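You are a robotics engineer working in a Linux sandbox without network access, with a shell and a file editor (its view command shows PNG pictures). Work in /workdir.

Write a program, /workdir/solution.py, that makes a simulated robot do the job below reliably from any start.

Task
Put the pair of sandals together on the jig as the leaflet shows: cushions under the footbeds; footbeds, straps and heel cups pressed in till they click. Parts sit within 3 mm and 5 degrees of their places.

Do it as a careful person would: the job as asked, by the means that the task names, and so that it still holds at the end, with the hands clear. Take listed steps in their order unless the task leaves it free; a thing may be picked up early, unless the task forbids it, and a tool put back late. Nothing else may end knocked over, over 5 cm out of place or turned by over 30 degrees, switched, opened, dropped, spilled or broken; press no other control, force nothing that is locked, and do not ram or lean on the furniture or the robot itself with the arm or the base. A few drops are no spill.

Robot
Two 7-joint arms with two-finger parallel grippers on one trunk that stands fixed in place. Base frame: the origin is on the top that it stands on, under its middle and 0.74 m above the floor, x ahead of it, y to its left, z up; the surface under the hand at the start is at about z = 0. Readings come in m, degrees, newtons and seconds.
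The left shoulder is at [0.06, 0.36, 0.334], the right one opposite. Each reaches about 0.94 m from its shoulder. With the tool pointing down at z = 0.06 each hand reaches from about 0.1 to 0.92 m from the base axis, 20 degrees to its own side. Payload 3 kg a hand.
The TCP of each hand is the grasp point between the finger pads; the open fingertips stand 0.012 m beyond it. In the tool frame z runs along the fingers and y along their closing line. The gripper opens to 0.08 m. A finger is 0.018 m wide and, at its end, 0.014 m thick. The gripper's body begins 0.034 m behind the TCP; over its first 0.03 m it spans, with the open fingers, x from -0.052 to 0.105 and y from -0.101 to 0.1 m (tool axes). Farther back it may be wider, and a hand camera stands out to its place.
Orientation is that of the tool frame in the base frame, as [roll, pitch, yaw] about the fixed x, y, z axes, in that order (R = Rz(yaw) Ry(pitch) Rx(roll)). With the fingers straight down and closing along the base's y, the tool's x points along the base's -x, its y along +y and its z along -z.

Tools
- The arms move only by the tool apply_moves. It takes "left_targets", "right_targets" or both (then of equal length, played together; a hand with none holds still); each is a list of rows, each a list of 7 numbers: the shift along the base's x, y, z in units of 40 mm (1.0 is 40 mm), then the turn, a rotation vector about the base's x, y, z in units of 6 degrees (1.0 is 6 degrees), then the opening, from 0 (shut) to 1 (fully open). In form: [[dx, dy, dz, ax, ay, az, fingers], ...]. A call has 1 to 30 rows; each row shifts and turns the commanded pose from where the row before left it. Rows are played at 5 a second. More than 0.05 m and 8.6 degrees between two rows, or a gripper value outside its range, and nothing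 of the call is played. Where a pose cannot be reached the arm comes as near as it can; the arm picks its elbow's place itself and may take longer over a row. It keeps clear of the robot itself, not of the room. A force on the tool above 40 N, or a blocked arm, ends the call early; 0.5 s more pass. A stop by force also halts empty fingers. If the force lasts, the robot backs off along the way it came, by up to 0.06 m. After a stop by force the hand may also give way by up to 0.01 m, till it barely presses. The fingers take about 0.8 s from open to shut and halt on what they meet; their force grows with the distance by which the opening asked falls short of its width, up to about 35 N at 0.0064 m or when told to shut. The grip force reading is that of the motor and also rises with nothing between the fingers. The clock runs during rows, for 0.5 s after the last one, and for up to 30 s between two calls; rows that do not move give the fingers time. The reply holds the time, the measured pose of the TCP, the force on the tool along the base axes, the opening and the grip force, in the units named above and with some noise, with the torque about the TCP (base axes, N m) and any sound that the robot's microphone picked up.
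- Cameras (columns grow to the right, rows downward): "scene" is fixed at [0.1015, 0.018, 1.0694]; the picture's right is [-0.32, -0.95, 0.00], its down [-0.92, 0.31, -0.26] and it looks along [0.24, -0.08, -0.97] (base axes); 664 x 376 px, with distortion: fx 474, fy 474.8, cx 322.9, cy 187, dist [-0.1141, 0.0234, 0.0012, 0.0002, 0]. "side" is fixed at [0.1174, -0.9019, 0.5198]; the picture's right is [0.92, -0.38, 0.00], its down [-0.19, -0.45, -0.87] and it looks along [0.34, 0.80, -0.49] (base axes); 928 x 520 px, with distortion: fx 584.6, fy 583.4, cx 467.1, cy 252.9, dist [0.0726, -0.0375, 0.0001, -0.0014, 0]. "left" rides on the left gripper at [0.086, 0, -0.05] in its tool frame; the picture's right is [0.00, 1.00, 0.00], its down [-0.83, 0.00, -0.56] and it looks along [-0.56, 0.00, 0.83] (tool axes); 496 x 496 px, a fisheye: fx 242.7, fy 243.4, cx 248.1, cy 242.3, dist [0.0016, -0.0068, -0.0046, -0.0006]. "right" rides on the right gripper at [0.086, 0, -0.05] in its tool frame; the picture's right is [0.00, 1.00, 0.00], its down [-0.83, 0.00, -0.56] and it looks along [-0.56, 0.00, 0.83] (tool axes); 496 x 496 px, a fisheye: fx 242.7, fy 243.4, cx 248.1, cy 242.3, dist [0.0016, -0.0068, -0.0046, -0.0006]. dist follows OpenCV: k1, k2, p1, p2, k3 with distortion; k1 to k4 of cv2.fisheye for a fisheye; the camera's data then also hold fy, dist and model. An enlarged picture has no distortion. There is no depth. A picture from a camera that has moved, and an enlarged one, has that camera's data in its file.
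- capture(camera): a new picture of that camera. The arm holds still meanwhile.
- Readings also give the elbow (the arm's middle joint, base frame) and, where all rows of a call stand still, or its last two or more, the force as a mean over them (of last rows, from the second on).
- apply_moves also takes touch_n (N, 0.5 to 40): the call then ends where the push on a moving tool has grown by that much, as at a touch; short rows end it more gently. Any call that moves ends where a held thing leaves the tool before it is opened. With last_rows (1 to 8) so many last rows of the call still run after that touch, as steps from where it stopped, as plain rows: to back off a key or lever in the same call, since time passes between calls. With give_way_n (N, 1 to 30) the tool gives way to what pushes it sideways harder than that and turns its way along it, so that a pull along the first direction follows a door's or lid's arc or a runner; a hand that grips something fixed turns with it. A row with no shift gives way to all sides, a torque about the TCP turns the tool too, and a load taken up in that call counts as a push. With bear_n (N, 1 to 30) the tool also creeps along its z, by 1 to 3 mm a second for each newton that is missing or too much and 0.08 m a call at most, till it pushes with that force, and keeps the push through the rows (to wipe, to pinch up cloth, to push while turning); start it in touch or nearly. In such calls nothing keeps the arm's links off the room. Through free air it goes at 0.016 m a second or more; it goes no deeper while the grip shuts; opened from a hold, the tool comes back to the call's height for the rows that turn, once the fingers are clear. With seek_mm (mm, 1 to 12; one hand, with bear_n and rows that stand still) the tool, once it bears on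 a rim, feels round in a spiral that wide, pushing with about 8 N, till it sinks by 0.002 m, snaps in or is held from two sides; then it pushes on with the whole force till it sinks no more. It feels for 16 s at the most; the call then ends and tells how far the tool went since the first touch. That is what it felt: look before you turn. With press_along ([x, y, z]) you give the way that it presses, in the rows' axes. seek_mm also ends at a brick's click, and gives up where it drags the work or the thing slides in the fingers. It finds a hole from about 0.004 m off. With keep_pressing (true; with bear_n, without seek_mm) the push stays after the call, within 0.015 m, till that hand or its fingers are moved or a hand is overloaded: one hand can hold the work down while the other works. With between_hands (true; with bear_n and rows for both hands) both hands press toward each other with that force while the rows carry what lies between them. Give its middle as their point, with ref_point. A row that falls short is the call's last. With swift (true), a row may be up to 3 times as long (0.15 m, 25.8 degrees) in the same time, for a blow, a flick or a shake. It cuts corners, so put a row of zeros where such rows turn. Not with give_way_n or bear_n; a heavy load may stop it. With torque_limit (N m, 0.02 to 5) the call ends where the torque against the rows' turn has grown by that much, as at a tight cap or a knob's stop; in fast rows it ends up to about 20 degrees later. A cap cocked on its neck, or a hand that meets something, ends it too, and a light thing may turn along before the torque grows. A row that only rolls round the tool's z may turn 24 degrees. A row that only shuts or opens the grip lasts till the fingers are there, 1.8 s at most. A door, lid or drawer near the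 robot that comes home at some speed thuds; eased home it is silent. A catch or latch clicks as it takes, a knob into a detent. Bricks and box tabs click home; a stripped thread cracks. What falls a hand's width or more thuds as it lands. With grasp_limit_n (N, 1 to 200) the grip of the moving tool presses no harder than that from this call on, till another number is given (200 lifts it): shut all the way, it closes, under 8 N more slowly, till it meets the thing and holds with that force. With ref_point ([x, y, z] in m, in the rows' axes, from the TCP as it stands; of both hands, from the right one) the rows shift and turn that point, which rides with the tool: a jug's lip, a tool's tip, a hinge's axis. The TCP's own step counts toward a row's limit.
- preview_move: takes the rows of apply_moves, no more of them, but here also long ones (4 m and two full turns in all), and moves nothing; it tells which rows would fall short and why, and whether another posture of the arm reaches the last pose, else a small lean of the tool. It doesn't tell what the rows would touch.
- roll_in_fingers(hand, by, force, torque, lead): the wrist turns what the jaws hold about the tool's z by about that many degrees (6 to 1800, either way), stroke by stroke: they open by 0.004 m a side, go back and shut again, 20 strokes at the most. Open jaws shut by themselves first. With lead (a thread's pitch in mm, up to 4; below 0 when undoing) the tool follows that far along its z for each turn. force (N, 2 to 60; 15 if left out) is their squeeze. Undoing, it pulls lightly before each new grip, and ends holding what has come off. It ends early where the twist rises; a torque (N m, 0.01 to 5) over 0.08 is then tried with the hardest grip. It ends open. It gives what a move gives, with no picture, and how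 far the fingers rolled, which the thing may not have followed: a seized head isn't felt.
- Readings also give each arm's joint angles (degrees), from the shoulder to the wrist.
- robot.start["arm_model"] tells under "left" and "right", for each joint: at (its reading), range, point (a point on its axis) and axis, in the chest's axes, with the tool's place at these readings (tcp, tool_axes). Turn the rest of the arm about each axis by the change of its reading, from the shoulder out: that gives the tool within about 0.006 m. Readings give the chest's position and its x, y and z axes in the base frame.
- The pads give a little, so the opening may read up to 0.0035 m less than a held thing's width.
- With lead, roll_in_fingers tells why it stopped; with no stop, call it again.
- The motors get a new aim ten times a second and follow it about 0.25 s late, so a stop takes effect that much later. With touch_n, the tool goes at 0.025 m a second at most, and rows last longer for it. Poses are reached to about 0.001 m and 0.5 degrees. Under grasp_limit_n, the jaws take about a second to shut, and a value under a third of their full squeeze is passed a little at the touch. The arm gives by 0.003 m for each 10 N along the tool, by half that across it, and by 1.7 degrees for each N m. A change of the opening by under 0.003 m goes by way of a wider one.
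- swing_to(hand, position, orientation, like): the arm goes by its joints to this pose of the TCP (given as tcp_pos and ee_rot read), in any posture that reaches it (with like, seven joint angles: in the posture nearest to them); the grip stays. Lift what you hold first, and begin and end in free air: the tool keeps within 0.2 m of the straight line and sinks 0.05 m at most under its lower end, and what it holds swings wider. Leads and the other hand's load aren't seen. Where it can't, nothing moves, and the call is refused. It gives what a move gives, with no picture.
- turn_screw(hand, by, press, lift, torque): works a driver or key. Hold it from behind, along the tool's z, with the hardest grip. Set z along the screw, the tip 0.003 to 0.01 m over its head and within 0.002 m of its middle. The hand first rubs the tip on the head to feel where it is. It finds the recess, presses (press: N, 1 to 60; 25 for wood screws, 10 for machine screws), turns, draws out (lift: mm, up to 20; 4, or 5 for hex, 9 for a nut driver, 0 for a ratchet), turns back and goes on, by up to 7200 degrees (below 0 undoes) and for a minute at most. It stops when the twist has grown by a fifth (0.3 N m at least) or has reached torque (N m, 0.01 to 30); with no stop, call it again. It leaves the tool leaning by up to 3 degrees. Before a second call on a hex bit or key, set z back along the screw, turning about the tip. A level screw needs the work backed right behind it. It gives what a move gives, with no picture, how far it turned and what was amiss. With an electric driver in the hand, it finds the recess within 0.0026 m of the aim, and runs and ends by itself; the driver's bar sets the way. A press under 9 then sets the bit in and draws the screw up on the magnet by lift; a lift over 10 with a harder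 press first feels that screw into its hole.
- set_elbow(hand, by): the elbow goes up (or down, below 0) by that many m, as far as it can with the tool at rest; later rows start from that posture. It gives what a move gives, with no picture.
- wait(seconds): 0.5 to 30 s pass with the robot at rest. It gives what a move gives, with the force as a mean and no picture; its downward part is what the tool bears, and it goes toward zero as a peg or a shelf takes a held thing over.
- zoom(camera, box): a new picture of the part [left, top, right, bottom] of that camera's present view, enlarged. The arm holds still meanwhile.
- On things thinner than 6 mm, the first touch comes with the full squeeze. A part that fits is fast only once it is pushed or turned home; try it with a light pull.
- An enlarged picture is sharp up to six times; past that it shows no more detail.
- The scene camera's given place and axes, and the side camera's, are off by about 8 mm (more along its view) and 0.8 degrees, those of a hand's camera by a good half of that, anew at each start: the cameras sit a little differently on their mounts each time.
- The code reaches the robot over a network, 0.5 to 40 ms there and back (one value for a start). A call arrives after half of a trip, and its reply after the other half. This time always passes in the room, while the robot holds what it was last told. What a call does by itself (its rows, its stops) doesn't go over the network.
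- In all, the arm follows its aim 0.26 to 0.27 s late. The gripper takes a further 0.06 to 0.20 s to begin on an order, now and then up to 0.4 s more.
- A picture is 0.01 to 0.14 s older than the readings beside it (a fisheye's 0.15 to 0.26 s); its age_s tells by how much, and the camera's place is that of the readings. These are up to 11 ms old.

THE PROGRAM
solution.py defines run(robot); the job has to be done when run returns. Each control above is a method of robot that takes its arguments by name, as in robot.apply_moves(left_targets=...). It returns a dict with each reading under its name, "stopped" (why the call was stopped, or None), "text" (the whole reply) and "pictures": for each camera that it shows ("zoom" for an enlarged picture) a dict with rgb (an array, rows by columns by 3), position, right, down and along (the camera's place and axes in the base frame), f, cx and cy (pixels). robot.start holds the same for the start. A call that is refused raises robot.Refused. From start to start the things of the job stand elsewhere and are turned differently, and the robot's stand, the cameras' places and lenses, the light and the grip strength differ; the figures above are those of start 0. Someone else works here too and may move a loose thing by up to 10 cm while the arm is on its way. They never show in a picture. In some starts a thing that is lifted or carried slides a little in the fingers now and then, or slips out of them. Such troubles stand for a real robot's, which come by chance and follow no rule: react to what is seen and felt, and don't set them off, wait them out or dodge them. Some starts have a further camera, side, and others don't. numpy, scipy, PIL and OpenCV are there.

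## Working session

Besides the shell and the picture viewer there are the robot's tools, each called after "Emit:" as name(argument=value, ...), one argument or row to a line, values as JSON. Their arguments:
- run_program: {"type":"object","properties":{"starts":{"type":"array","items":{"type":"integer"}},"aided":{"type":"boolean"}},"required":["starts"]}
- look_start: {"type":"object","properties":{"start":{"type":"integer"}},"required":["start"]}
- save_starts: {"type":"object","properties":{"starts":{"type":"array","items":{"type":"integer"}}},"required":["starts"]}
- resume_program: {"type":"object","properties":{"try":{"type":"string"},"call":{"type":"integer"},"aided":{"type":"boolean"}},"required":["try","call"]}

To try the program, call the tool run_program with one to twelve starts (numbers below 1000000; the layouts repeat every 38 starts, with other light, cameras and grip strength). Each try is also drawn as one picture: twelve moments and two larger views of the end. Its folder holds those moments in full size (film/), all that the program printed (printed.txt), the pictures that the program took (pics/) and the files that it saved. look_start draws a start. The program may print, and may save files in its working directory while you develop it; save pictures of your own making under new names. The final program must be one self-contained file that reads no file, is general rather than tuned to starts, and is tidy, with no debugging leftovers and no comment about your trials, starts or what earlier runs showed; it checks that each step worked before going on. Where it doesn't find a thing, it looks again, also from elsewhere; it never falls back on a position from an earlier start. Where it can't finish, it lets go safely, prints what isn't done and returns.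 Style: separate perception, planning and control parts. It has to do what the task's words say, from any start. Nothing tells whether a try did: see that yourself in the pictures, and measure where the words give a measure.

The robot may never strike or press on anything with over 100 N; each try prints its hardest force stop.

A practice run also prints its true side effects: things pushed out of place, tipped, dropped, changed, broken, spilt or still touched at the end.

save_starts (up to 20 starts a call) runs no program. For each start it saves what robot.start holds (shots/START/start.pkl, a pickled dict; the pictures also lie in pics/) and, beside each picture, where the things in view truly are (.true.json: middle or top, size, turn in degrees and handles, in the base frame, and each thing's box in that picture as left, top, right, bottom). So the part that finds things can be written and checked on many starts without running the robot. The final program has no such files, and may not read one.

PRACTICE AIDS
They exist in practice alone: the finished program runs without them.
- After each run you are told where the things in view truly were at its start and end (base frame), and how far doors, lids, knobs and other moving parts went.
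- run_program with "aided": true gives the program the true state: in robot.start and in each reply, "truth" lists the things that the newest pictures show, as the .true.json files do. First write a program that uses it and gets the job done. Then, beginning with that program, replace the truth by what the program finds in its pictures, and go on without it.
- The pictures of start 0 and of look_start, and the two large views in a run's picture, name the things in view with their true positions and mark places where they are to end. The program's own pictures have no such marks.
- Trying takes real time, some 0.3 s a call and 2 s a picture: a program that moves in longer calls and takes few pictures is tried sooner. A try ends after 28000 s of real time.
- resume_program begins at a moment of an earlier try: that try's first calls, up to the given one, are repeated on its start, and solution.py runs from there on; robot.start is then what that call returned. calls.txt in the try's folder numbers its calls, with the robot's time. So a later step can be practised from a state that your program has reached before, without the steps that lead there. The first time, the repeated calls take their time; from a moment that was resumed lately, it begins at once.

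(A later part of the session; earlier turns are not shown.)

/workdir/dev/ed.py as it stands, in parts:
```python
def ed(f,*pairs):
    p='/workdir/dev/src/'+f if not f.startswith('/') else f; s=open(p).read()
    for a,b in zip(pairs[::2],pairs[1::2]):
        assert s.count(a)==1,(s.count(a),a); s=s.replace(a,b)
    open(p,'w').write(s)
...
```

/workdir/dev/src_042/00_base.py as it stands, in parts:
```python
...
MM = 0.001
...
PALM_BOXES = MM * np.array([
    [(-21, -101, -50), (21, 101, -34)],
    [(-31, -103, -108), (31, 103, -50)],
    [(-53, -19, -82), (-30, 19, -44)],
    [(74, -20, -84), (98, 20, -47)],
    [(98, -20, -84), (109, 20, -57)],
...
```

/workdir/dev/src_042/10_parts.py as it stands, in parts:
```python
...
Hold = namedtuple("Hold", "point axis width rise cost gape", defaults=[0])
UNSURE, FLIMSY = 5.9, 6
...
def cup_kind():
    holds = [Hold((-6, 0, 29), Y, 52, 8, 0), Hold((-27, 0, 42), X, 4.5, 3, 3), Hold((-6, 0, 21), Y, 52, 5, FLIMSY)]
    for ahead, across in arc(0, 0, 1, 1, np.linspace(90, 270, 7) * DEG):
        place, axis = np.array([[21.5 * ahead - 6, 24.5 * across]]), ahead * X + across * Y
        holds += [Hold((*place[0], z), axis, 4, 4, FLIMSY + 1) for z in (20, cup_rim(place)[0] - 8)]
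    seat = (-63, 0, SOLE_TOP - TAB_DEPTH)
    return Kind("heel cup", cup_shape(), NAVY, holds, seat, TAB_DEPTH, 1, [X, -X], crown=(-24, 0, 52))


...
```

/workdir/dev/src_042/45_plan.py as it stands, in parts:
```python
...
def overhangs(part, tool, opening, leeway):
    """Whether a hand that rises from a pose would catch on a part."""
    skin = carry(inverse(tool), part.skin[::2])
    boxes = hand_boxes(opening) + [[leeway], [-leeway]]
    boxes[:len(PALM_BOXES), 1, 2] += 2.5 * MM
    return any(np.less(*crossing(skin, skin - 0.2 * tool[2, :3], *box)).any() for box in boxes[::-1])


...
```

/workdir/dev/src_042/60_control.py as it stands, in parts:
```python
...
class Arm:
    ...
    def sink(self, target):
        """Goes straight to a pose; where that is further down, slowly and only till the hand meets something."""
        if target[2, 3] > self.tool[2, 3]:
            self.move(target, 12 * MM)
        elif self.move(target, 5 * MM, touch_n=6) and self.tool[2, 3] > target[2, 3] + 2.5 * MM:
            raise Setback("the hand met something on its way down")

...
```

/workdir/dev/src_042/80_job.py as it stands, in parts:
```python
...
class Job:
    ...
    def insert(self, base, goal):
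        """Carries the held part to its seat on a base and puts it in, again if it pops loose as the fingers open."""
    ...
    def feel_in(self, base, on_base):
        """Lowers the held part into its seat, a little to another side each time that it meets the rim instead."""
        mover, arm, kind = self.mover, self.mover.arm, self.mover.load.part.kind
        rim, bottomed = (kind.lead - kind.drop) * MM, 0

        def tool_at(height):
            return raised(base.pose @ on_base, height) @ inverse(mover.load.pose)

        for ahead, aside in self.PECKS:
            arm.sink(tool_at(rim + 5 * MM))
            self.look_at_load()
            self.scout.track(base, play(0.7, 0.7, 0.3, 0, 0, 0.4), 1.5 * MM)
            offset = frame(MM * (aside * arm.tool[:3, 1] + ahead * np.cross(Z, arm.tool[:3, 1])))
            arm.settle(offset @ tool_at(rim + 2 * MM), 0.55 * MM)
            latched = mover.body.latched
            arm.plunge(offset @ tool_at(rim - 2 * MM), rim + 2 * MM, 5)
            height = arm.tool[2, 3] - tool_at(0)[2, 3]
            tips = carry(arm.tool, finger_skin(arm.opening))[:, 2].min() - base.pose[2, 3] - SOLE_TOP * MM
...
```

```bash
cd /workdir/dev; cat src/40_kin.py; cat hooks.py; cat ed.py
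```

```text
# ======================================================================================================================
# Planning
# ======================================================================================================================


class Terrain:
    """A height map of all that a hand has to keep clear of."""
    CELL = 2 * MM
    CORNER = np.array([-0.3, -1.15])
    SIZE = np.array([650, 1150])

    def __init__(self, points):
        self.height = np.zeros(self.SIZE, np.float32)
        np.maximum.at(self.height, self.cells(points), points[:, 2])
        self._grown = {}

    @classmethod
    def cells(cls, points):
        index = np.clip(((points[..., :2] - cls.CORNER) / cls.CELL).astype(int), 0, cls.SIZE - 1)
        return index[..., 0], index[..., 1]

    def grown(self, margin):
        if margin not in self._grown:
            cells = round(margin / self.CELL)
            square = round(0.45 * cells)
            height = cv2.dilate(self.height, np.ones((2 * square + 1,) * 2, np.uint8))
            cross = cv2.getStructuringElement(cv2.MORPH_CROSS, (3, 3))
            self._grown[margin] = cv2.dilate(height, cross, iterations=cells - square)
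        return self._grown[margin]

    def headroom(self, points, margin):
        """How far each point is above the highest thing within a margin around it."""
        return points[..., 2] - self.grown(margin)[self.cells(points)]


class Chain:
    """The kinematics of one arm, and balls that cover its links."""
    UPPER, BEND, FORE, WRIST, HAND = 0.316, 0.0825, 0.384, 0.088, 0.207
    LINKS = ((2, (0, 0, 0)), (1, (0, 0, 0)), (2, (0, 0, UPPER)), (1, (BEND, 0, 0)), (2, (-BEND, 0, FORE)),
             (1, (0, 0, 0)), (2, (-WRIST, 0, HAND)))
    # Each ball: the joint that carries it, its place in that joint's frame and its radius, in mm.
    BALLS = np.array([
        (1, 0, 77, 0, 65), (1, 0, -77, 0, 65), (1, 0, 0, 0, 62), (1, 0, 0, 110, 60), (1, 0, 0, 210, 60),
        (3, 0, 50, 0, 62), (3, 0, -50, 0, 62), (3, -82, 0, 90, 60), (3, -82, 0, 180, 58),
        (4, 0, 75, -100, 35), (4, 0, -75, -100, 35), (4, 0, 75, 0, 52), (4, 0, -75, 0, 52), (5, 0, 0, 0, 50),
        (6, 0, 0, -240, 52), (6, 0, 0, -185, 46), (6, 0, 0, -130, 46), (6, 0, -62, -128, 27),
        (6, 0, 66, -70, 40), (6, 0, -66, -70, 40), (6, -12, 0, -68, 42), (6, 88, 0, -65, 24),
        (6, 0, 35, -15, 14), (6, 0, -35, -15, 14)])
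    RADII = BALLS[:, 4] * MM
    SHOULDER, BEYOND_SHOULDER, BEYOND_ELBOW = slice(0, 3), slice(5, 17), slice(9, None)
    COLUMN = MM * np.array([(0, 0, -90, 57), (0, 0, -150, 57)])
    # The robot keeps its arms out of upright cylinders around their feet.
    FOOT_RADIUS, FOOT_HEIGHT = 0.1, 0.164

    def __init__(self, model, chest):
        self.shoulder = np.add(model["point"][0], chest)
        sense = np.sign(model["axis"][0][2])
        self.signs = np.array([sense, 1, sense, 1, sense, 1, sense])
        self.limits = np.sort(np.radians(model["range"]) * self.signs[:, None], axis=1)
        self.column = self.COLUMN + np.append(self.shoulder, 0)
        self.foot = self.shoulder[:2] + MM * np.array([(1, -7 * np.sign(self.shoulder[1])), (-80, 0)])

    def joints(self, postures):
        """The places and the axes of all joints' frames; the last one is the tool's."""
        postures = np.atleast_2d(postures)
        places, axes = [], []
        place, rotation = np.tile(self.shoulder, (len(postures), 1)), np.eye(3)
        for (axis, offset), angle in zip(self.LINKS, postures.T):
            place, rotation = place + rotation @ np.array(offset, float), rotation @ turn(axis, angle)
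            places.append(place)
            axes.append(rotation)
        return np.stack(places, 1), np.stack(axes, 1)

    def tool(self, posture):
        places, axes = self.joints(posture)
        return frame(places[0, -1], axes[0, -1])

    def balls(self, postures):
        places, axes = self.joints(postures)
        joint = self.BALLS[:, 0]
        return places[:, joint] + np.einsum("nkij,kj->nki", axes[:, joint], self.BALLS[:, 1:4] * MM)

    def postures(self, tool):
        """All postures that give a tool pose, in closed form for each of many angles of the last joint."""
        q7 = np.arange(*self.limits[6], 3 * DEG)
        hand = tool[:3, :3] @ turn(2, -q7)
        wrist = carry(tool, (0, 0, -self.HAND)) + self.WRIST * hand[:, :, 0]
        back = np.einsum("nji,nj->ni", hand, self.shoulder - wrist)
        upper, fore = np.hypot(self.BEND, self.UPPER), np.hypot(self.BEND, self.FORE)
        found = []
        with np.errstate(invalid="ignore", divide="ignore"):
            q4 = (np.arctan(self.BEND / self.UPPER) + np.arctan(self.BEND / self.FORE)
                  + np.arccos((dot(back, back) - upper ** 2 - fore ** 2) / (2 * upper * fore)))
            folded = -(np.array([-self.BEND, 0, self.FORE]) + turn(1, -q4) @ np.array([self.BEND, 0, self.UPPER]))
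            for wrist_side, shoulder_side in product((1, -1), repeat=2):
                q6 = (wrist_side * np.arccos(folded[:, 2] / np.hypot(back[:, 0], back[:, 2]))
                      - np.arctan2(back[:, 0], back[:, 2]))
                rolled = np.einsum("nij,nj->ni", turn(1, q6), back)
                q5 = np.arctan2(0, folded[:, 0]) - np.arctan2(rolled[:, 1], rolled[:, 0])
                arm = hand @ turn(1, -q6) @ turn(2, -q5) @ turn(1, -q4)
                q1 = np.arctan2(shoulder_side * arm[:, 1, 2], shoulder_side * arm[:, 0, 2])
                q2 = shoulder_side * np.arccos(arm[:, 2, 2].clip(-1, 1))
                q3 = np.arctan2(shoulder_side * arm[:, 2, 1], -shoulder_side * arm[:, 2, 0])
                q5, q6 = (np.array([q5, q6]) + np.pi) % (2 * np.pi) - np.pi
                found.append(np.c_[q1, q2, q3, q4, q5, q6, q7])
            found = np.concatenate(found)
            return found[(self.slack(found) > 2 * DEG).all(1)]

    def slack(self, postures):
        """How far each joint is from the nearer of its ends."""
        return np.minimum(postures - self.limits[:, 0], self.limits[:, 1] - postures)


def gap(centres, radii, other_centres, other_radii):
    """The least distance between two sets of balls, for each of many arrangements."""
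    apart = length(centres[..., :, None, :] - other_centres[..., None, :, :])
    return (apart - radii[:, None] - other_radii).min((-1, -2))


def travel(a, b):
    """A measure of the time that it takes to go between postures."""
    change = np.abs(a - b)
    return change.max(-1) + 0.2 * change.sum(-1)


class Pilot:
    """Finds postures and ways for one arm, clear of the terrain, the camera's pole and both arms."""
    POLE = np.array([(0, 0, height, 0.045) for height in np.arange(0.03, 1.1, 0.06)])
    HAND_SKIN = np.concatenate([box_skin(*box, 0.02) for box in np.unique(
        np.concatenate([hand_boxes(share * WIDEST) for share in (0, 0.5, 1)]), axis=0)])

    def __init__(self, chain, terrain, other_chain, other_posture):
        self.chain, self.terrain = chain, terrain
        other_arm = np.c_[other_chain.balls(other_posture)[0], Chain.RADII + 0.05]
        other_arm[Chain.SHOULDER, 3] -= 0.035
        self.fixtures = np.concatenate([self.POLE, other_chain.column, other_arm])
        self.feet = np.concatenate([chain.foot, other_chain.foot])

    def foot_gap(self, points):
        """How far points are outside the space around the arms' feet."""
        beside = np.min([length(points[..., :2] - axis) for axis in self.feet], axis=0)
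        return np.maximum(beside - Chain.FOOT_RADIUS, points[..., 2] - Chain.FOOT_HEIGHT)

    def body_gap(self, postures, margin=0.006):
        """The least distance from the robot's own body and from the terrain."""
        balls, radii, column = self.chain.balls(postures), Chain.RADII, self.chain.column
        near, far, links = Chain.SHOULDER, Chain.BEYOND_ELBOW, Chain.BEYOND_SHOULDER
        return np.min([gap(balls[:, far], radii[far], balls[:, near], radii[near]) - 0.01,
                       (self.foot_gap(balls[:, links]) - radii[links]).min(1) + 0.01,
                       gap(balls[:, far], radii[far], column[:, :3], column[:, 3]),
                       gap(balls[:, 5:], radii[5:], self.fixtures[:, :3], self.fixtures[:, 3]),
                       (self.terrain.headroom(balls[:, links], 0.054 + 2 * margin) - radii[links]).min(1) + 0.01], axis=0)

    def rated_postures(self, tool):
        """The usable postures for a tool pose, and how awkward each is."""
        postures = self.chain.postures(tool)
        if not len(postures):
            return postures, np.zeros(0)
        elbow = self.chain.joints(postures)[0][:, 3, 2]
        cost = ((4 / (self.chain.slack(postures) / DEG + 1)).sum(1) + 5 * (elbow.max() - elbow)
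                + np.abs(postures) @ (0, 0, 0.12, 0, 0.3, 0, 0) + 3 * (postures[:, 5] < 0))
        best = np.argsort(cost)[:90]
        room = self.body_gap(postures[best])
        usable = room > 0.012
        return postures[best][usable], cost[best][usable] + 2 * np.clip(1 - room[usable] / 0.05, 0, 1) ** 2

    def entry(self, low, high):
        """The postures at the high pose from which the tool can go straight to the low one, with their costs."""
        shift, _ = difference(low, high)
        steps = max(1, round(length(shift) / 0.04))
        postures, cost = self.rated_postures(low)
        for step in range(1, steps + 1):
            if not len(postures):
                break
            above, above_cost = self.rated_postures(frame(shift * step / steps) @ low)
            jump = (np.abs(above[:, None] - postures) * (0.4, 1, 0.4, 1, 1, 1, 1)).max(-1)
            cost = np.where(jump < 22 * DEG, np.maximum(above_cost[:, None], cost), np.inf).min(1) + 0.05 * above_cost
            postures, cost = above[np.isfinite(cost)], cost[np.isfinite(cost)]
        free = self.spare_room(postures, self.HAND_SKIN, 0.006).min(1) > 0 if len(postures) else []
        return postures[free], cost[free]

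    def spare_room(self, postures, skin, margin):
        """For each posture, by how much the arm, the hand and its load have more room than they need."""
        places, axes = self.chain.joints(postures)
        points = skin @ axes[:, -1].transpose(0, 2, 1) + places[:, -1:]
        hand, load = np.split(points, [len(self.HAND_SKIN)], axis=1)
        return np.c_[self.terrain.headroom(points, margin).min(1) - margin, self.body_gap(postures, margin) - 0.008,
                     self.foot_gap(hand).min(1), self.foot_gap(load * (1, 1, 0)).min(1, initial=1) + 0.015]

    def leg_is_clear(self, start, end, skin, margin, cramped=False):
        """Whether a swing is safe; a cramped one may start with too little room as long as it loses no more."""
        postures = np.linspace(start, end, int(np.abs(end - start) @ (22, 26, 14, 20, 8, 10, 4)) + 3)
        tcp = self.chain.joints(postures)[0][:, -1]
        straight = np.linspace(tcp[0], tcp[-1], len(tcp))
        if length(tcp - straight).max() > 0.15 or tcp[:, 2].min() < straight[:, 2].min() - 0.035:
            return False
        room = self.spare_room(postures, skin, margin)
        return (room[1:] > cramped * np.minimum(np.maximum.accumulate(room)[:-1] - 2 * MM, 0)).all()

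    def waypoints(self, start, end, random):
        """Postures through which a way may lead: above both ends, between them and scattered around."""
        found = []
        for posture in (start, end):
            tool = self.chain.tool(posture)
            outward = unit((tool[:3, 3] - self.chain.shoulder) * (1, 1, 0))
            for up, out in ((0.03, 0), (0.06, 0), (0.12, 0), (0.02, 0.06), (0.06, -0.08)):
                options = self.chain.postures(frame(out * outward) @ raised(tool, up))
                if len(options):
                    found.append(options[travel(options, posture).argmin()])
        lift = DEG * np.array([0, -10, 0, -14, 0, 0, 0])
        found += [start + share * (end - start) + up * lift for share in (0.25, 0.5, 0.75) for up in (0, 0.5, 1, 2)]
        found += [start + random.random() * (end - start) + random.uniform(0, 3) * lift + random.normal(0, 0.3, 7)
                  for _ in range(30)]
        return np.clip(found, self.chain.limits[:, 0] + 5 * DEG, self.chain.limits[:, 1] - 5 * DEG)

    def way(self, start, end, load, random, direct=True):
        """The postures to swing through, with the points of a load given in the tool frame; None if there is no way."""
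        skin = np.concatenate([self.HAND_SKIN, load])
        if direct and self.leg_is_clear(start, end, skin, 0.018):
            return [end]
        for margin, cramped in ((0.018, False), (0.012, False), (0.006, False), (0.006, True)):
            nodes = self.waypoints(start, end, random)
            nodes = np.vstack([start, end, nodes[self.spare_room(nodes, skin, margin).min(1) > 0]])
            tcp = self.chain.joints(nodes)[0][:, -1]
            costs = travel(nodes[:, None], nodes) + (8 if len(load) else 1) * length(tcp[:, None] - tcp) + 0.4
            costs[0, 1] *= direct
            checked = set()
            while len(checked) < 250:
                before = dijkstra(costs, indices=0, return_predecessors=True)[1]
                if before[1] < 0:
                    break
                route = [1]
                while route[0]:
                    route.insert(0, before[route[0]])
                legs = list(zip(route, route[1:]))
                for a, b in set(legs) - checked:
                    checked.add((a, b))
                    costs[a, b] *= self.leg_is_clear(nodes[a], nodes[b], skin, margin, cramped)
                if all(costs[leg] for leg in legs):
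                    return list(nodes[route[1:]])
        return None




# ---- development hooks (not part of the final program) ----
import os, pickle, time, traceback, json
np.set_printoptions(precision=2,suppress=True,linewidth=220)
_LOG=open('dev.txt','w',buffering=1); _N=[0]; _J=[None]; _TRUTH=[None]; _T0=time.time()
def _log(*a):
    t=_J[0].mover.body.readings['time'] if _J[0] else 0
    print(f'{t:7.1f}',*a,file=_LOG)
def _e(a,b):
    s,r=difference(b,a); return np.r_[s/MM,r/DEG].round(1)
def _overlay(v,t,others,text):
    im=v.rgb[...,::-1].copy()
    for p,c in ((t[0],None),):
        tr=_trace(v,p,others,max(.5*MM,1.3*v.pixel_size(p.middle)))
        met=(tr.strengths*np.exp(-.5*(tr.distances/max(.8*MM,1.3*v.pixel_size(p.middle)))**2)).max(1,initial=0)
        for u,m in zip(v.project(tr.points),met): cv2.circle(im,tuple(int(round(a)) for a in u),1,(0,255,0) if m>.35 else (0,0,255),-1)
    cv2.putText(im,text,(3,14),0,.45,(0,0,0),3);cv2.putText(im,text,(3,14),0,.45,(0,255,255),1)
    return im
_trace=trace_edges; _align=align
def _true(kind,pose):
    if not _TRUTH[0]: return ''
    m=Thing(kind,pose).middle; L=[t for t in _TRUTH[0] if t['name'].replace('sandal ','')==kind.name]
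    if not L: return ''
    t=min(L,key=lambda t:length(m-t['centre'])); per=360/kind.turns
    dy=(np.degrees(np.arctan2(pose[1,0],pose[0,0]))-t['yaw']-(90 if kind is JIG else 0)+per/2)%per-per/2
    return f"TRUE-err {((m-t['centre'])/MM).round(1)} yaw {dy*(kind.turns<3):.1f} tilt {lean(pose)/DEG:.1f}/{t['tilt']}"
def align(views,thing,others,loose,reach,pivot=None,**k):
    import sys
    who=sys._getframe(1).f_code.co_name; corr=views[0].eye.correction
    m=_align(views,thing,others,loose,reach,pivot,**k)
    if _IN: _ML.append((views,Thing(thing.kind,thing.pose),list(others),loose,reach,pivot,m)); return m
    if who in('matches','<listcomp>','<genexpr>','glance','fitted'): return m
    return _rec(who,corr,views,thing,others,loose,reach,pivot,m,k)
_IN=[]
def _group(name):
    f=getattr(Scout,name)
    def g(self,*a):
        _IN.append(1); _ML.clear()
        try: return f(self,*a)
        finally:
            _IN.clear()
            if _ML:
                i=max(range(len(_ML)),key=lambda i:_ML[i][-1].edges+any(t.pose is _ML[i][-1].pose for t in self.scene.things))
                _rec(name+(f'*{i}' if i else ''),_ML[0][0][0].eye.correction,*_ML[0][:-1],_ML[i][-1],{})
    setattr(Scout,name,g)
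for _n in ('measure_load','sits','study'): _group(_n)
_ML=[]
def _rec(who,corr,views,thing,others,loose,reach,pivot,m,k):
    _N[0]+=1; v=views[0]
    _log(f'  #{_N[0]} {who} {thing.kind.name} e{m.edges:.2f} c{m.colour:.2f} s{m.sight:.2f} d',_e(m.pose,thing.pose),_true(thing.kind,m.pose), _e(v.eye.correction,np.eye(4)) if k else '')
    os.makedirs('fits',exist_ok=True)
    try: cv2.imwrite(f'fits/{_N[0]}.jpg',_overlay(v,[Thing(thing.kind,m.pose)],others,f'{_N[0]} {who} {thing.kind.name} {m.edges:.2f}'),[1,85])
    except Exception as e: _log('overlay',e)
    pickle.dump(dict(who=who,views=[x.no for x in views],corr=corr,cast=v.eye.cast,kind=thing.kind.name,pose=thing.pose,others=[(o.kind.name,o.pose) for o in others],loose=loose,reach=reach,pivot=pivot,out=tuple(m),truth=_TRUTH[0]),open('fits.pkl','ab'))
    return m
_view=Arm.view; _V=[0]
def _v(self,*a,**k):
    v=_view(self,*a,**k); _V[0]+=1; v.no=_V[0]
    d={k:x for k,x in v.__dict__.items() if k not in('eye','rgb')}; d['jpg']=cv2.imencode('.jpg',v.rgb[...,::-1],[1,96,cv2.IMWRITE_JPEG_SAMPLING_FACTOR,cv2.IMWRITE_JPEG_SAMPLING_FACTOR_444])[1]; d['hand']=self.hand; d['corr']=v.eye.correction; d['cast']=v.eye.cast; d['time']=self.body.readings['time']
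    pickle.dump(d,open('views.pkl','ab')); return v
Arm.view=_v
def _wrap(cls,name,fmt=lambda *a,**k:'',post=None):
    f=getattr(cls,name,None)
    if f is None: return
    def g(self,*a,**k):
        _log(name,fmt(*a,**k))
        try: r=f(self,*a,**k)
        except Setback as s:
            if not hasattr(s,'seen'): s.seen=1; _log('SETBACK in',name,':',s,np.round(_J[0].mover.arm.reading('joint angles')))
            raise
        if post: post(self,r)
        return r
    setattr(cls,name,g)
def _dump(tag):
    j=_J[0]; sc=j.scene
    pickle.dump(dict(things=[(t.kind.name,t.pose,t.merit,None if t.base is None else sc.things.index(t.base)) for t in sc.things],obstacles=sc.obstacles.astype(np.float16)[:0 if tag[0]=='t' else None],bare=sc.bare.astype(np.float16)[:0 if tag[0]=='t' else None],eyes={h:(a.eye.correction,a.eye.cast) for h,a in j.mover.arms.items()},model=_START['arm_model'],chest=_START['chest position']),open(f'scene_{tag}.pkl','wb'))
def _post_bear(self,r):
    for t in self.scene.things: _log('   found',t.kind.name,t.middle.round(3),round(t.merit,2),'lean',round(lean(t.pose)/DEG))
    _dump('0')
_wrap(Scout,'get_bearings',post=_post_bear)
for _n in ('survey','calibrate'): _wrap(Scout,_n)
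_wrap(Scout,'search_near',lambda p,k:f'{p.round(3)} {[x.name for x in k]}')
_wrap(Scout,'study',lambda g:f'{g.kind.name} {g.middle.round(3)} {g.merit:.2f}')
_wrap(Job,'step',lambda k,s:f'======== {k.name} {s} real {time.time()-_T0:.0f} cpu {time.process_time():.0f}')
_wrap(Job,'pick',lambda t:_dump('t%d'%_J[0].mover.body.readings['time']) or f'{t.hand} {t.part.kind.name} at {t.part.middle.round(3)} lean {lean(t.part.pose)/DEG:.0f} hold {np.round(t.hold.point)} w{t.hold.width:.0f} tilt {lean(t.pick.tool@frame(rotation=DOWN))/DEG:.0f} cost {t.cost:.1f} lift {t.pick.lift:.3f}')
for _n in ('insert','set_down','lower_here','wind_up','inspect'): _wrap(Job,_n)
_call=Body.call
def _c(self,control,**k):
    try: r=_call(self,control,**k)
    except Setback as s: _log('    REFUSED',control,k.get('position'),np.round(k.get('like',0)),s); raise
    R=self.readings; extra=[x for x in R['text'].split('\n') if not x.startswith(('left_','left joints','right_','right joints','chest','time','stopped','truth','stops so far'))]
    h=_J[0].mover.arm.hand
    if control!='wait' or r or extra:
        rows=k.get(h+'_targets'); d=f"{len(rows)}x {(np.sum(rows,0)[:3]*40).round(1)} f{rows[-1][6]*80:.0f}" if rows else ''
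        _log('   ',control[:5],d,{a:b for a,b in k.items() if a.endswith(('_n','_mm'))} or '',R[h+'_tcp_pos'],'F',R[h+'_wrist_force'],'op',R[h+'_opening'],(r or '').replace('stopped in ','').replace('the force on the tool changed by as much as was asked','TOUCH').split('; the comm')[0][:150],[e[:110] for e in extra] or '',np.round(R[h+'_joint angles']) if control=='swing_to' else '')
    return r
Body.call=_c
_run=run
def run(robot):
    global _START
    _START=robot.start
    class Proxy:
        def __getattr__(self,n):
            f=getattr(robot,n)
            if n in('start','Refused'): return f
            def g(**k):
                r=f(**k)
                if 'truth' in r: _TRUTH[0]=r['truth']
                return r
            return g
    init=Job.__init__
    def _i(self,r): init(self,r); _J[0]=self
    Job.__init__=_i
    import threading,_thread
    dog=threading.Timer(2400,_thread.interrupt_main); dog.daemon=True; dog.start()
    dog2=threading.Timer(2500,lambda:os._exit(1)); dog2.daemon=True; dog2.start()
    try: _run(Proxy())
    except (Exception,KeyboardInterrupt): traceback.print_exc(file=_LOG); print(traceback.format_exc()[-900:])
    dog.cancel(); dog2.cancel()
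    _dump('end'); _log('END real',round(time.time()-_T0),'cpu',round(time.process_time()))
def ed(f,*pairs):
    p='/workdir/dev/src/'+f if not f.startswith('/') else f; s=open(p).read()
    for a,b in zip(pairs[::2],pairs[1::2]):
        assert s.count(a)==1,(s.count(a),a); s=s.replace(a,b)
    open(p,'w').write(s)
def between(f,a,b,new):
    p='/workdir/dev/src/'+f; s=open(p).read(); i=s.index(a); j=s.index(b,i+1) if b else len(s)
    open(p,'w').write(s[:i]+new+s[j:])
```

```bash
cd /workdir/dev; cat > /tmp/e.py <<'EOF'
import sys; sys.path.insert(0,'/workdir/dev')
from ed import *
ed('10_parts.py', "holds = [Hold((-6, 0, 29), Y, 52, 8, 0), Hold((-27, 0, 42), X, 4.5, 3, 3), Hold((-6, 0, 21), Y, 52, 5, FLIMSY)]",
 "holds = [Hold((-6, 0, 29), Y, 52, 8, 0), Hold((-27, 0, 42), X, 4.5, 3, UNSURE), Hold((-6, 0, 21), Y, 52, 5, FLIMSY)]")
ed('45_plan.py', "boxes[:len(PALM_BOXES), 1, 2] += 2.5 * MM", "boxes[:len(PALM_BOXES), 1, 2] += max(0, 2.5 * MM - 1.5 * leeway)")
ed('80_job.py', "arm.sink(tool_at(rim + 5 * MM))", "arm.sink(tool_at(rim + 10 * MM))")
EOF
python /tmp/e.py; awk 'length>120 {print FILENAME": "FNR": "length}' src/*.py; grep -n "overhangs" src/*.py; python -c "import pycodestyle" ; python -c "import pyflakes"; python --version
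```

```text
src/10_parts.py: 83: 121
src/10_parts.py: 322: 126
src/22_fit.py: 32: 121
src/24_search.py: 117: 123
src/26_stereo.py: 47: 121
src/40_kin.py: 152: 122
src/45_plan.py: 24: 121
src/45_plan.py: 33: 136
src/45_plan.py: 95: 123
src/45_plan.py: 116: 121
src/45_plan.py: 124: 121
src/45_plan.py: 135: 124
src/45_plan.py: 153: 123
src/45_plan.py: 167: 126
src/45_plan.py: 182: 122
src/45_plan.py: 193: 134
src/45_plan.py: 223: 127
src/45_plan.py: 237: 121
src/45_plan.py: 286: 126
src/60_control.py: 33: 121
src/60_control.py: 59: 123
src/60_control.py: 74: 125
src/60_control.py: 113: 121
src/70_scout.py: 93: 123
src/70_scout.py: 186: 125
src/70_scout.py: 246: 122
src/80_job.py: 76: 128
src/45_plan.py:77:def overhangs(part, tool, opening, leeway):
src/45_plan.py:124:            if self.terrain.headroom(fingers, 2 * MM).min() > MM - leeway and not overhangs(part, tool, opening, leeway):
Python 3.13.15Traceback (most recent call last):
  File "<string>", line 1, in <module>
    import pycodestyle
ModuleNotFoundError: No module named 'pycodestyle'
Traceback (most recent call last):
  File "<string>", line 1, in <module>
    import pyflakes
ModuleNotFoundError: No module named 'pyflakes'
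```

```bash
cd /workdir/runs; for d in 042_*; do echo == $d; grep -h "Trying\|Giving\|Both\|Not done" $d/printed.txt; tail -1 $d/dev.txt; done; grep -B12 -A3 "SETBACK" 042_start65/dev.txt | cut -c1-220 | head -80
```

```text
== 042_start45
Both sandals are together.
  732.7 END real 1027 cpu 81
== 042_start54
Trying again: the heel cushion isn't where it was.
Trying again: there is no room for the hand.
Both sandals are together.
  746.2 END real 1025 cpu 81
== 042_start56
Trying again: the heel cup slipped out of the fingers.
Both sandals are together.
  853.8 END real 1155 cpu 120
== 042_start58
Trying again: the heel cup isn't where it was.
Both sandals are together.
  890.5 END real 1176 cpu 113
== 042_start60
Trying again: the ball cushion isn't where it was.
Trying again: the toe strap slipped out of the fingers.
Both sandals are together.
  813.3 END real 1106 cpu 86
== 042_start61
Trying again: the hand met something on its way down.
Both sandals are together.
  831.8 END real 1133 cpu 89
== 042_start62
Trying again: the left footbed slipped out of the fingers.
Trying again: the ankle strap can't be put in as it sits in the fingers.
Both sandals are together.
  778.3 END real 1068 cpu 100
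== 042_start64
Trying again: the ankle strap can't be put in as it sits in the fingers.
Both sandals are together.
  811.0 END real 1091 cpu 88
== 042_start65
Trying again: the hand met something on its way down.
Trying again: the heel cup isn't where it was.
Both sandals are together.
  755.0 END real 1001 cpu 86
== 042_start66
Both sandals are together.
  769.8 END real 1071 cpu 92
== 042_start71
Trying again: the ankle strap can't be put in as it sits in the fingers.
Trying again: the heel cup doesn't go into its place.
Both sandals are together.
  846.3 END real 1199 cpu 105
== 042_start73
Both sandals are together.
  724.2 END real 1023 cpu 83
  629.4     apply 11x [ -0.3  -0.2 -18. ] f0 {'touch_n': 5} [0.3035, -0.0451, 0.0632] F [-0.4, -0.4, 0.5] op 0.0525 row 11 (right hand): TOUCH ['heard: snap'] 
  630.3     apply 1x [0. 0. 0.] f68  [0.3035, -0.0452, 0.0632] F [0.4, -0.2, 0.2] op 0.0676   
  631.5     apply 3x [ 0.   0.  71.8] f68  [0.3028, -0.0452, 0.1368] F [-0.1, -0.9, 1.0] op 0.0676   
  631.5 step ======== heel cup -1 real 860 cpu 67
  631.5 pick right heel cup at [0.35 0.38 0.03] lean 0 hold [-6  0 29] w52 tilt 0 cost 2.4 lift 0.053
  635.6     swing   [0.3615, 0.3798, 0.0897] F [-0.2, 0.4, -0.4] op 0.0676   [66. 70.  4. 42. -4. 68. 50.]
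  636.9     apply 1x [0. 0. 0.] f66  [0.3616, 0.3798, 0.0896] F [-0.1, -0.5, -0.2] op 0.0657   
  637.9   #107 track heel cup e0.75 c0.98 s1.00 d [-0.8  0.4 -0.5  0.   0.  -0.1] TRUE-err [-1.  -0.2 -0.8] yaw 0.3 tilt 0.0/0 
  640.0     apply 7x [ -0.5   0.8 -33.2] f66 {'touch_n': 6} [0.3612, 0.381, 0.0571] F [-0.3, -0.2, 0.1] op 0.0657   
  641.1   #108 track heel cup e0.77 c0.99 s1.00 d [ 0.2  0.2 -0.1  0.   0.   0. ] TRUE-err [-0.8 -0.  -0.9] yaw 0.3 tilt 0.0/0 
  642.5     apply 5x [  0.   -0.1 -20.9] f66 {'touch_n': 6} [0.3617, 0.3815, 0.0481] F [-0.4, 0.3, -0.6] op 0.0657 row 4 (right hand): TOUCH  
  643.5     apply 2x [ 0.   0.  41.5] f66  [0.3623, 0.3793, 0.0882] F [0.3, 0.5, -0.1] op 0.0657   
  643.5 SETBACK in pick : the hand met something on its way down [66. 69.  4. 44. -4. 67. 50.]
  643.5 pick right heel cup at [0.35 0.38 0.03] lean 0 hold [-6  0 29] w52 tilt 0 cost 6.1 lift 0.053
  649.3     swing   [0.361, 0.3806, 0.0891] F [0.2, 0.4, 0.1] op 0.0657   [  66.   70.    4.   42.   -4.   68. -130.]
  650.4   #109 track heel cup e0.01 c0.00 s1.00 d [ 2.3 -1.9 -0.1  0.   0.  -1.1] TRUE-err [-1.6 74.4 -1. ] yaw -18.7 tilt 0.0/0 
  650.4 SETBACK in pick : the heel cup isn't where it was [  66.   70.    4.   42.   -4.   68. -130.]
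  650.4 search_near [0.35 0.38 0.  ] ['heel cup']
  651.5     apply 1x [0. 0. 0.] f80  [0.361, 0.3807, 0.0894] F [0.4, 0.1, -0.1] op 0.0795   
  653.0     swing   [0.4193, 0.3169, 0.222] F [0.1, 0.5, -0.8] op 0.0795   [  58.   48.    6.   62.   -5.   70. -161.]
```

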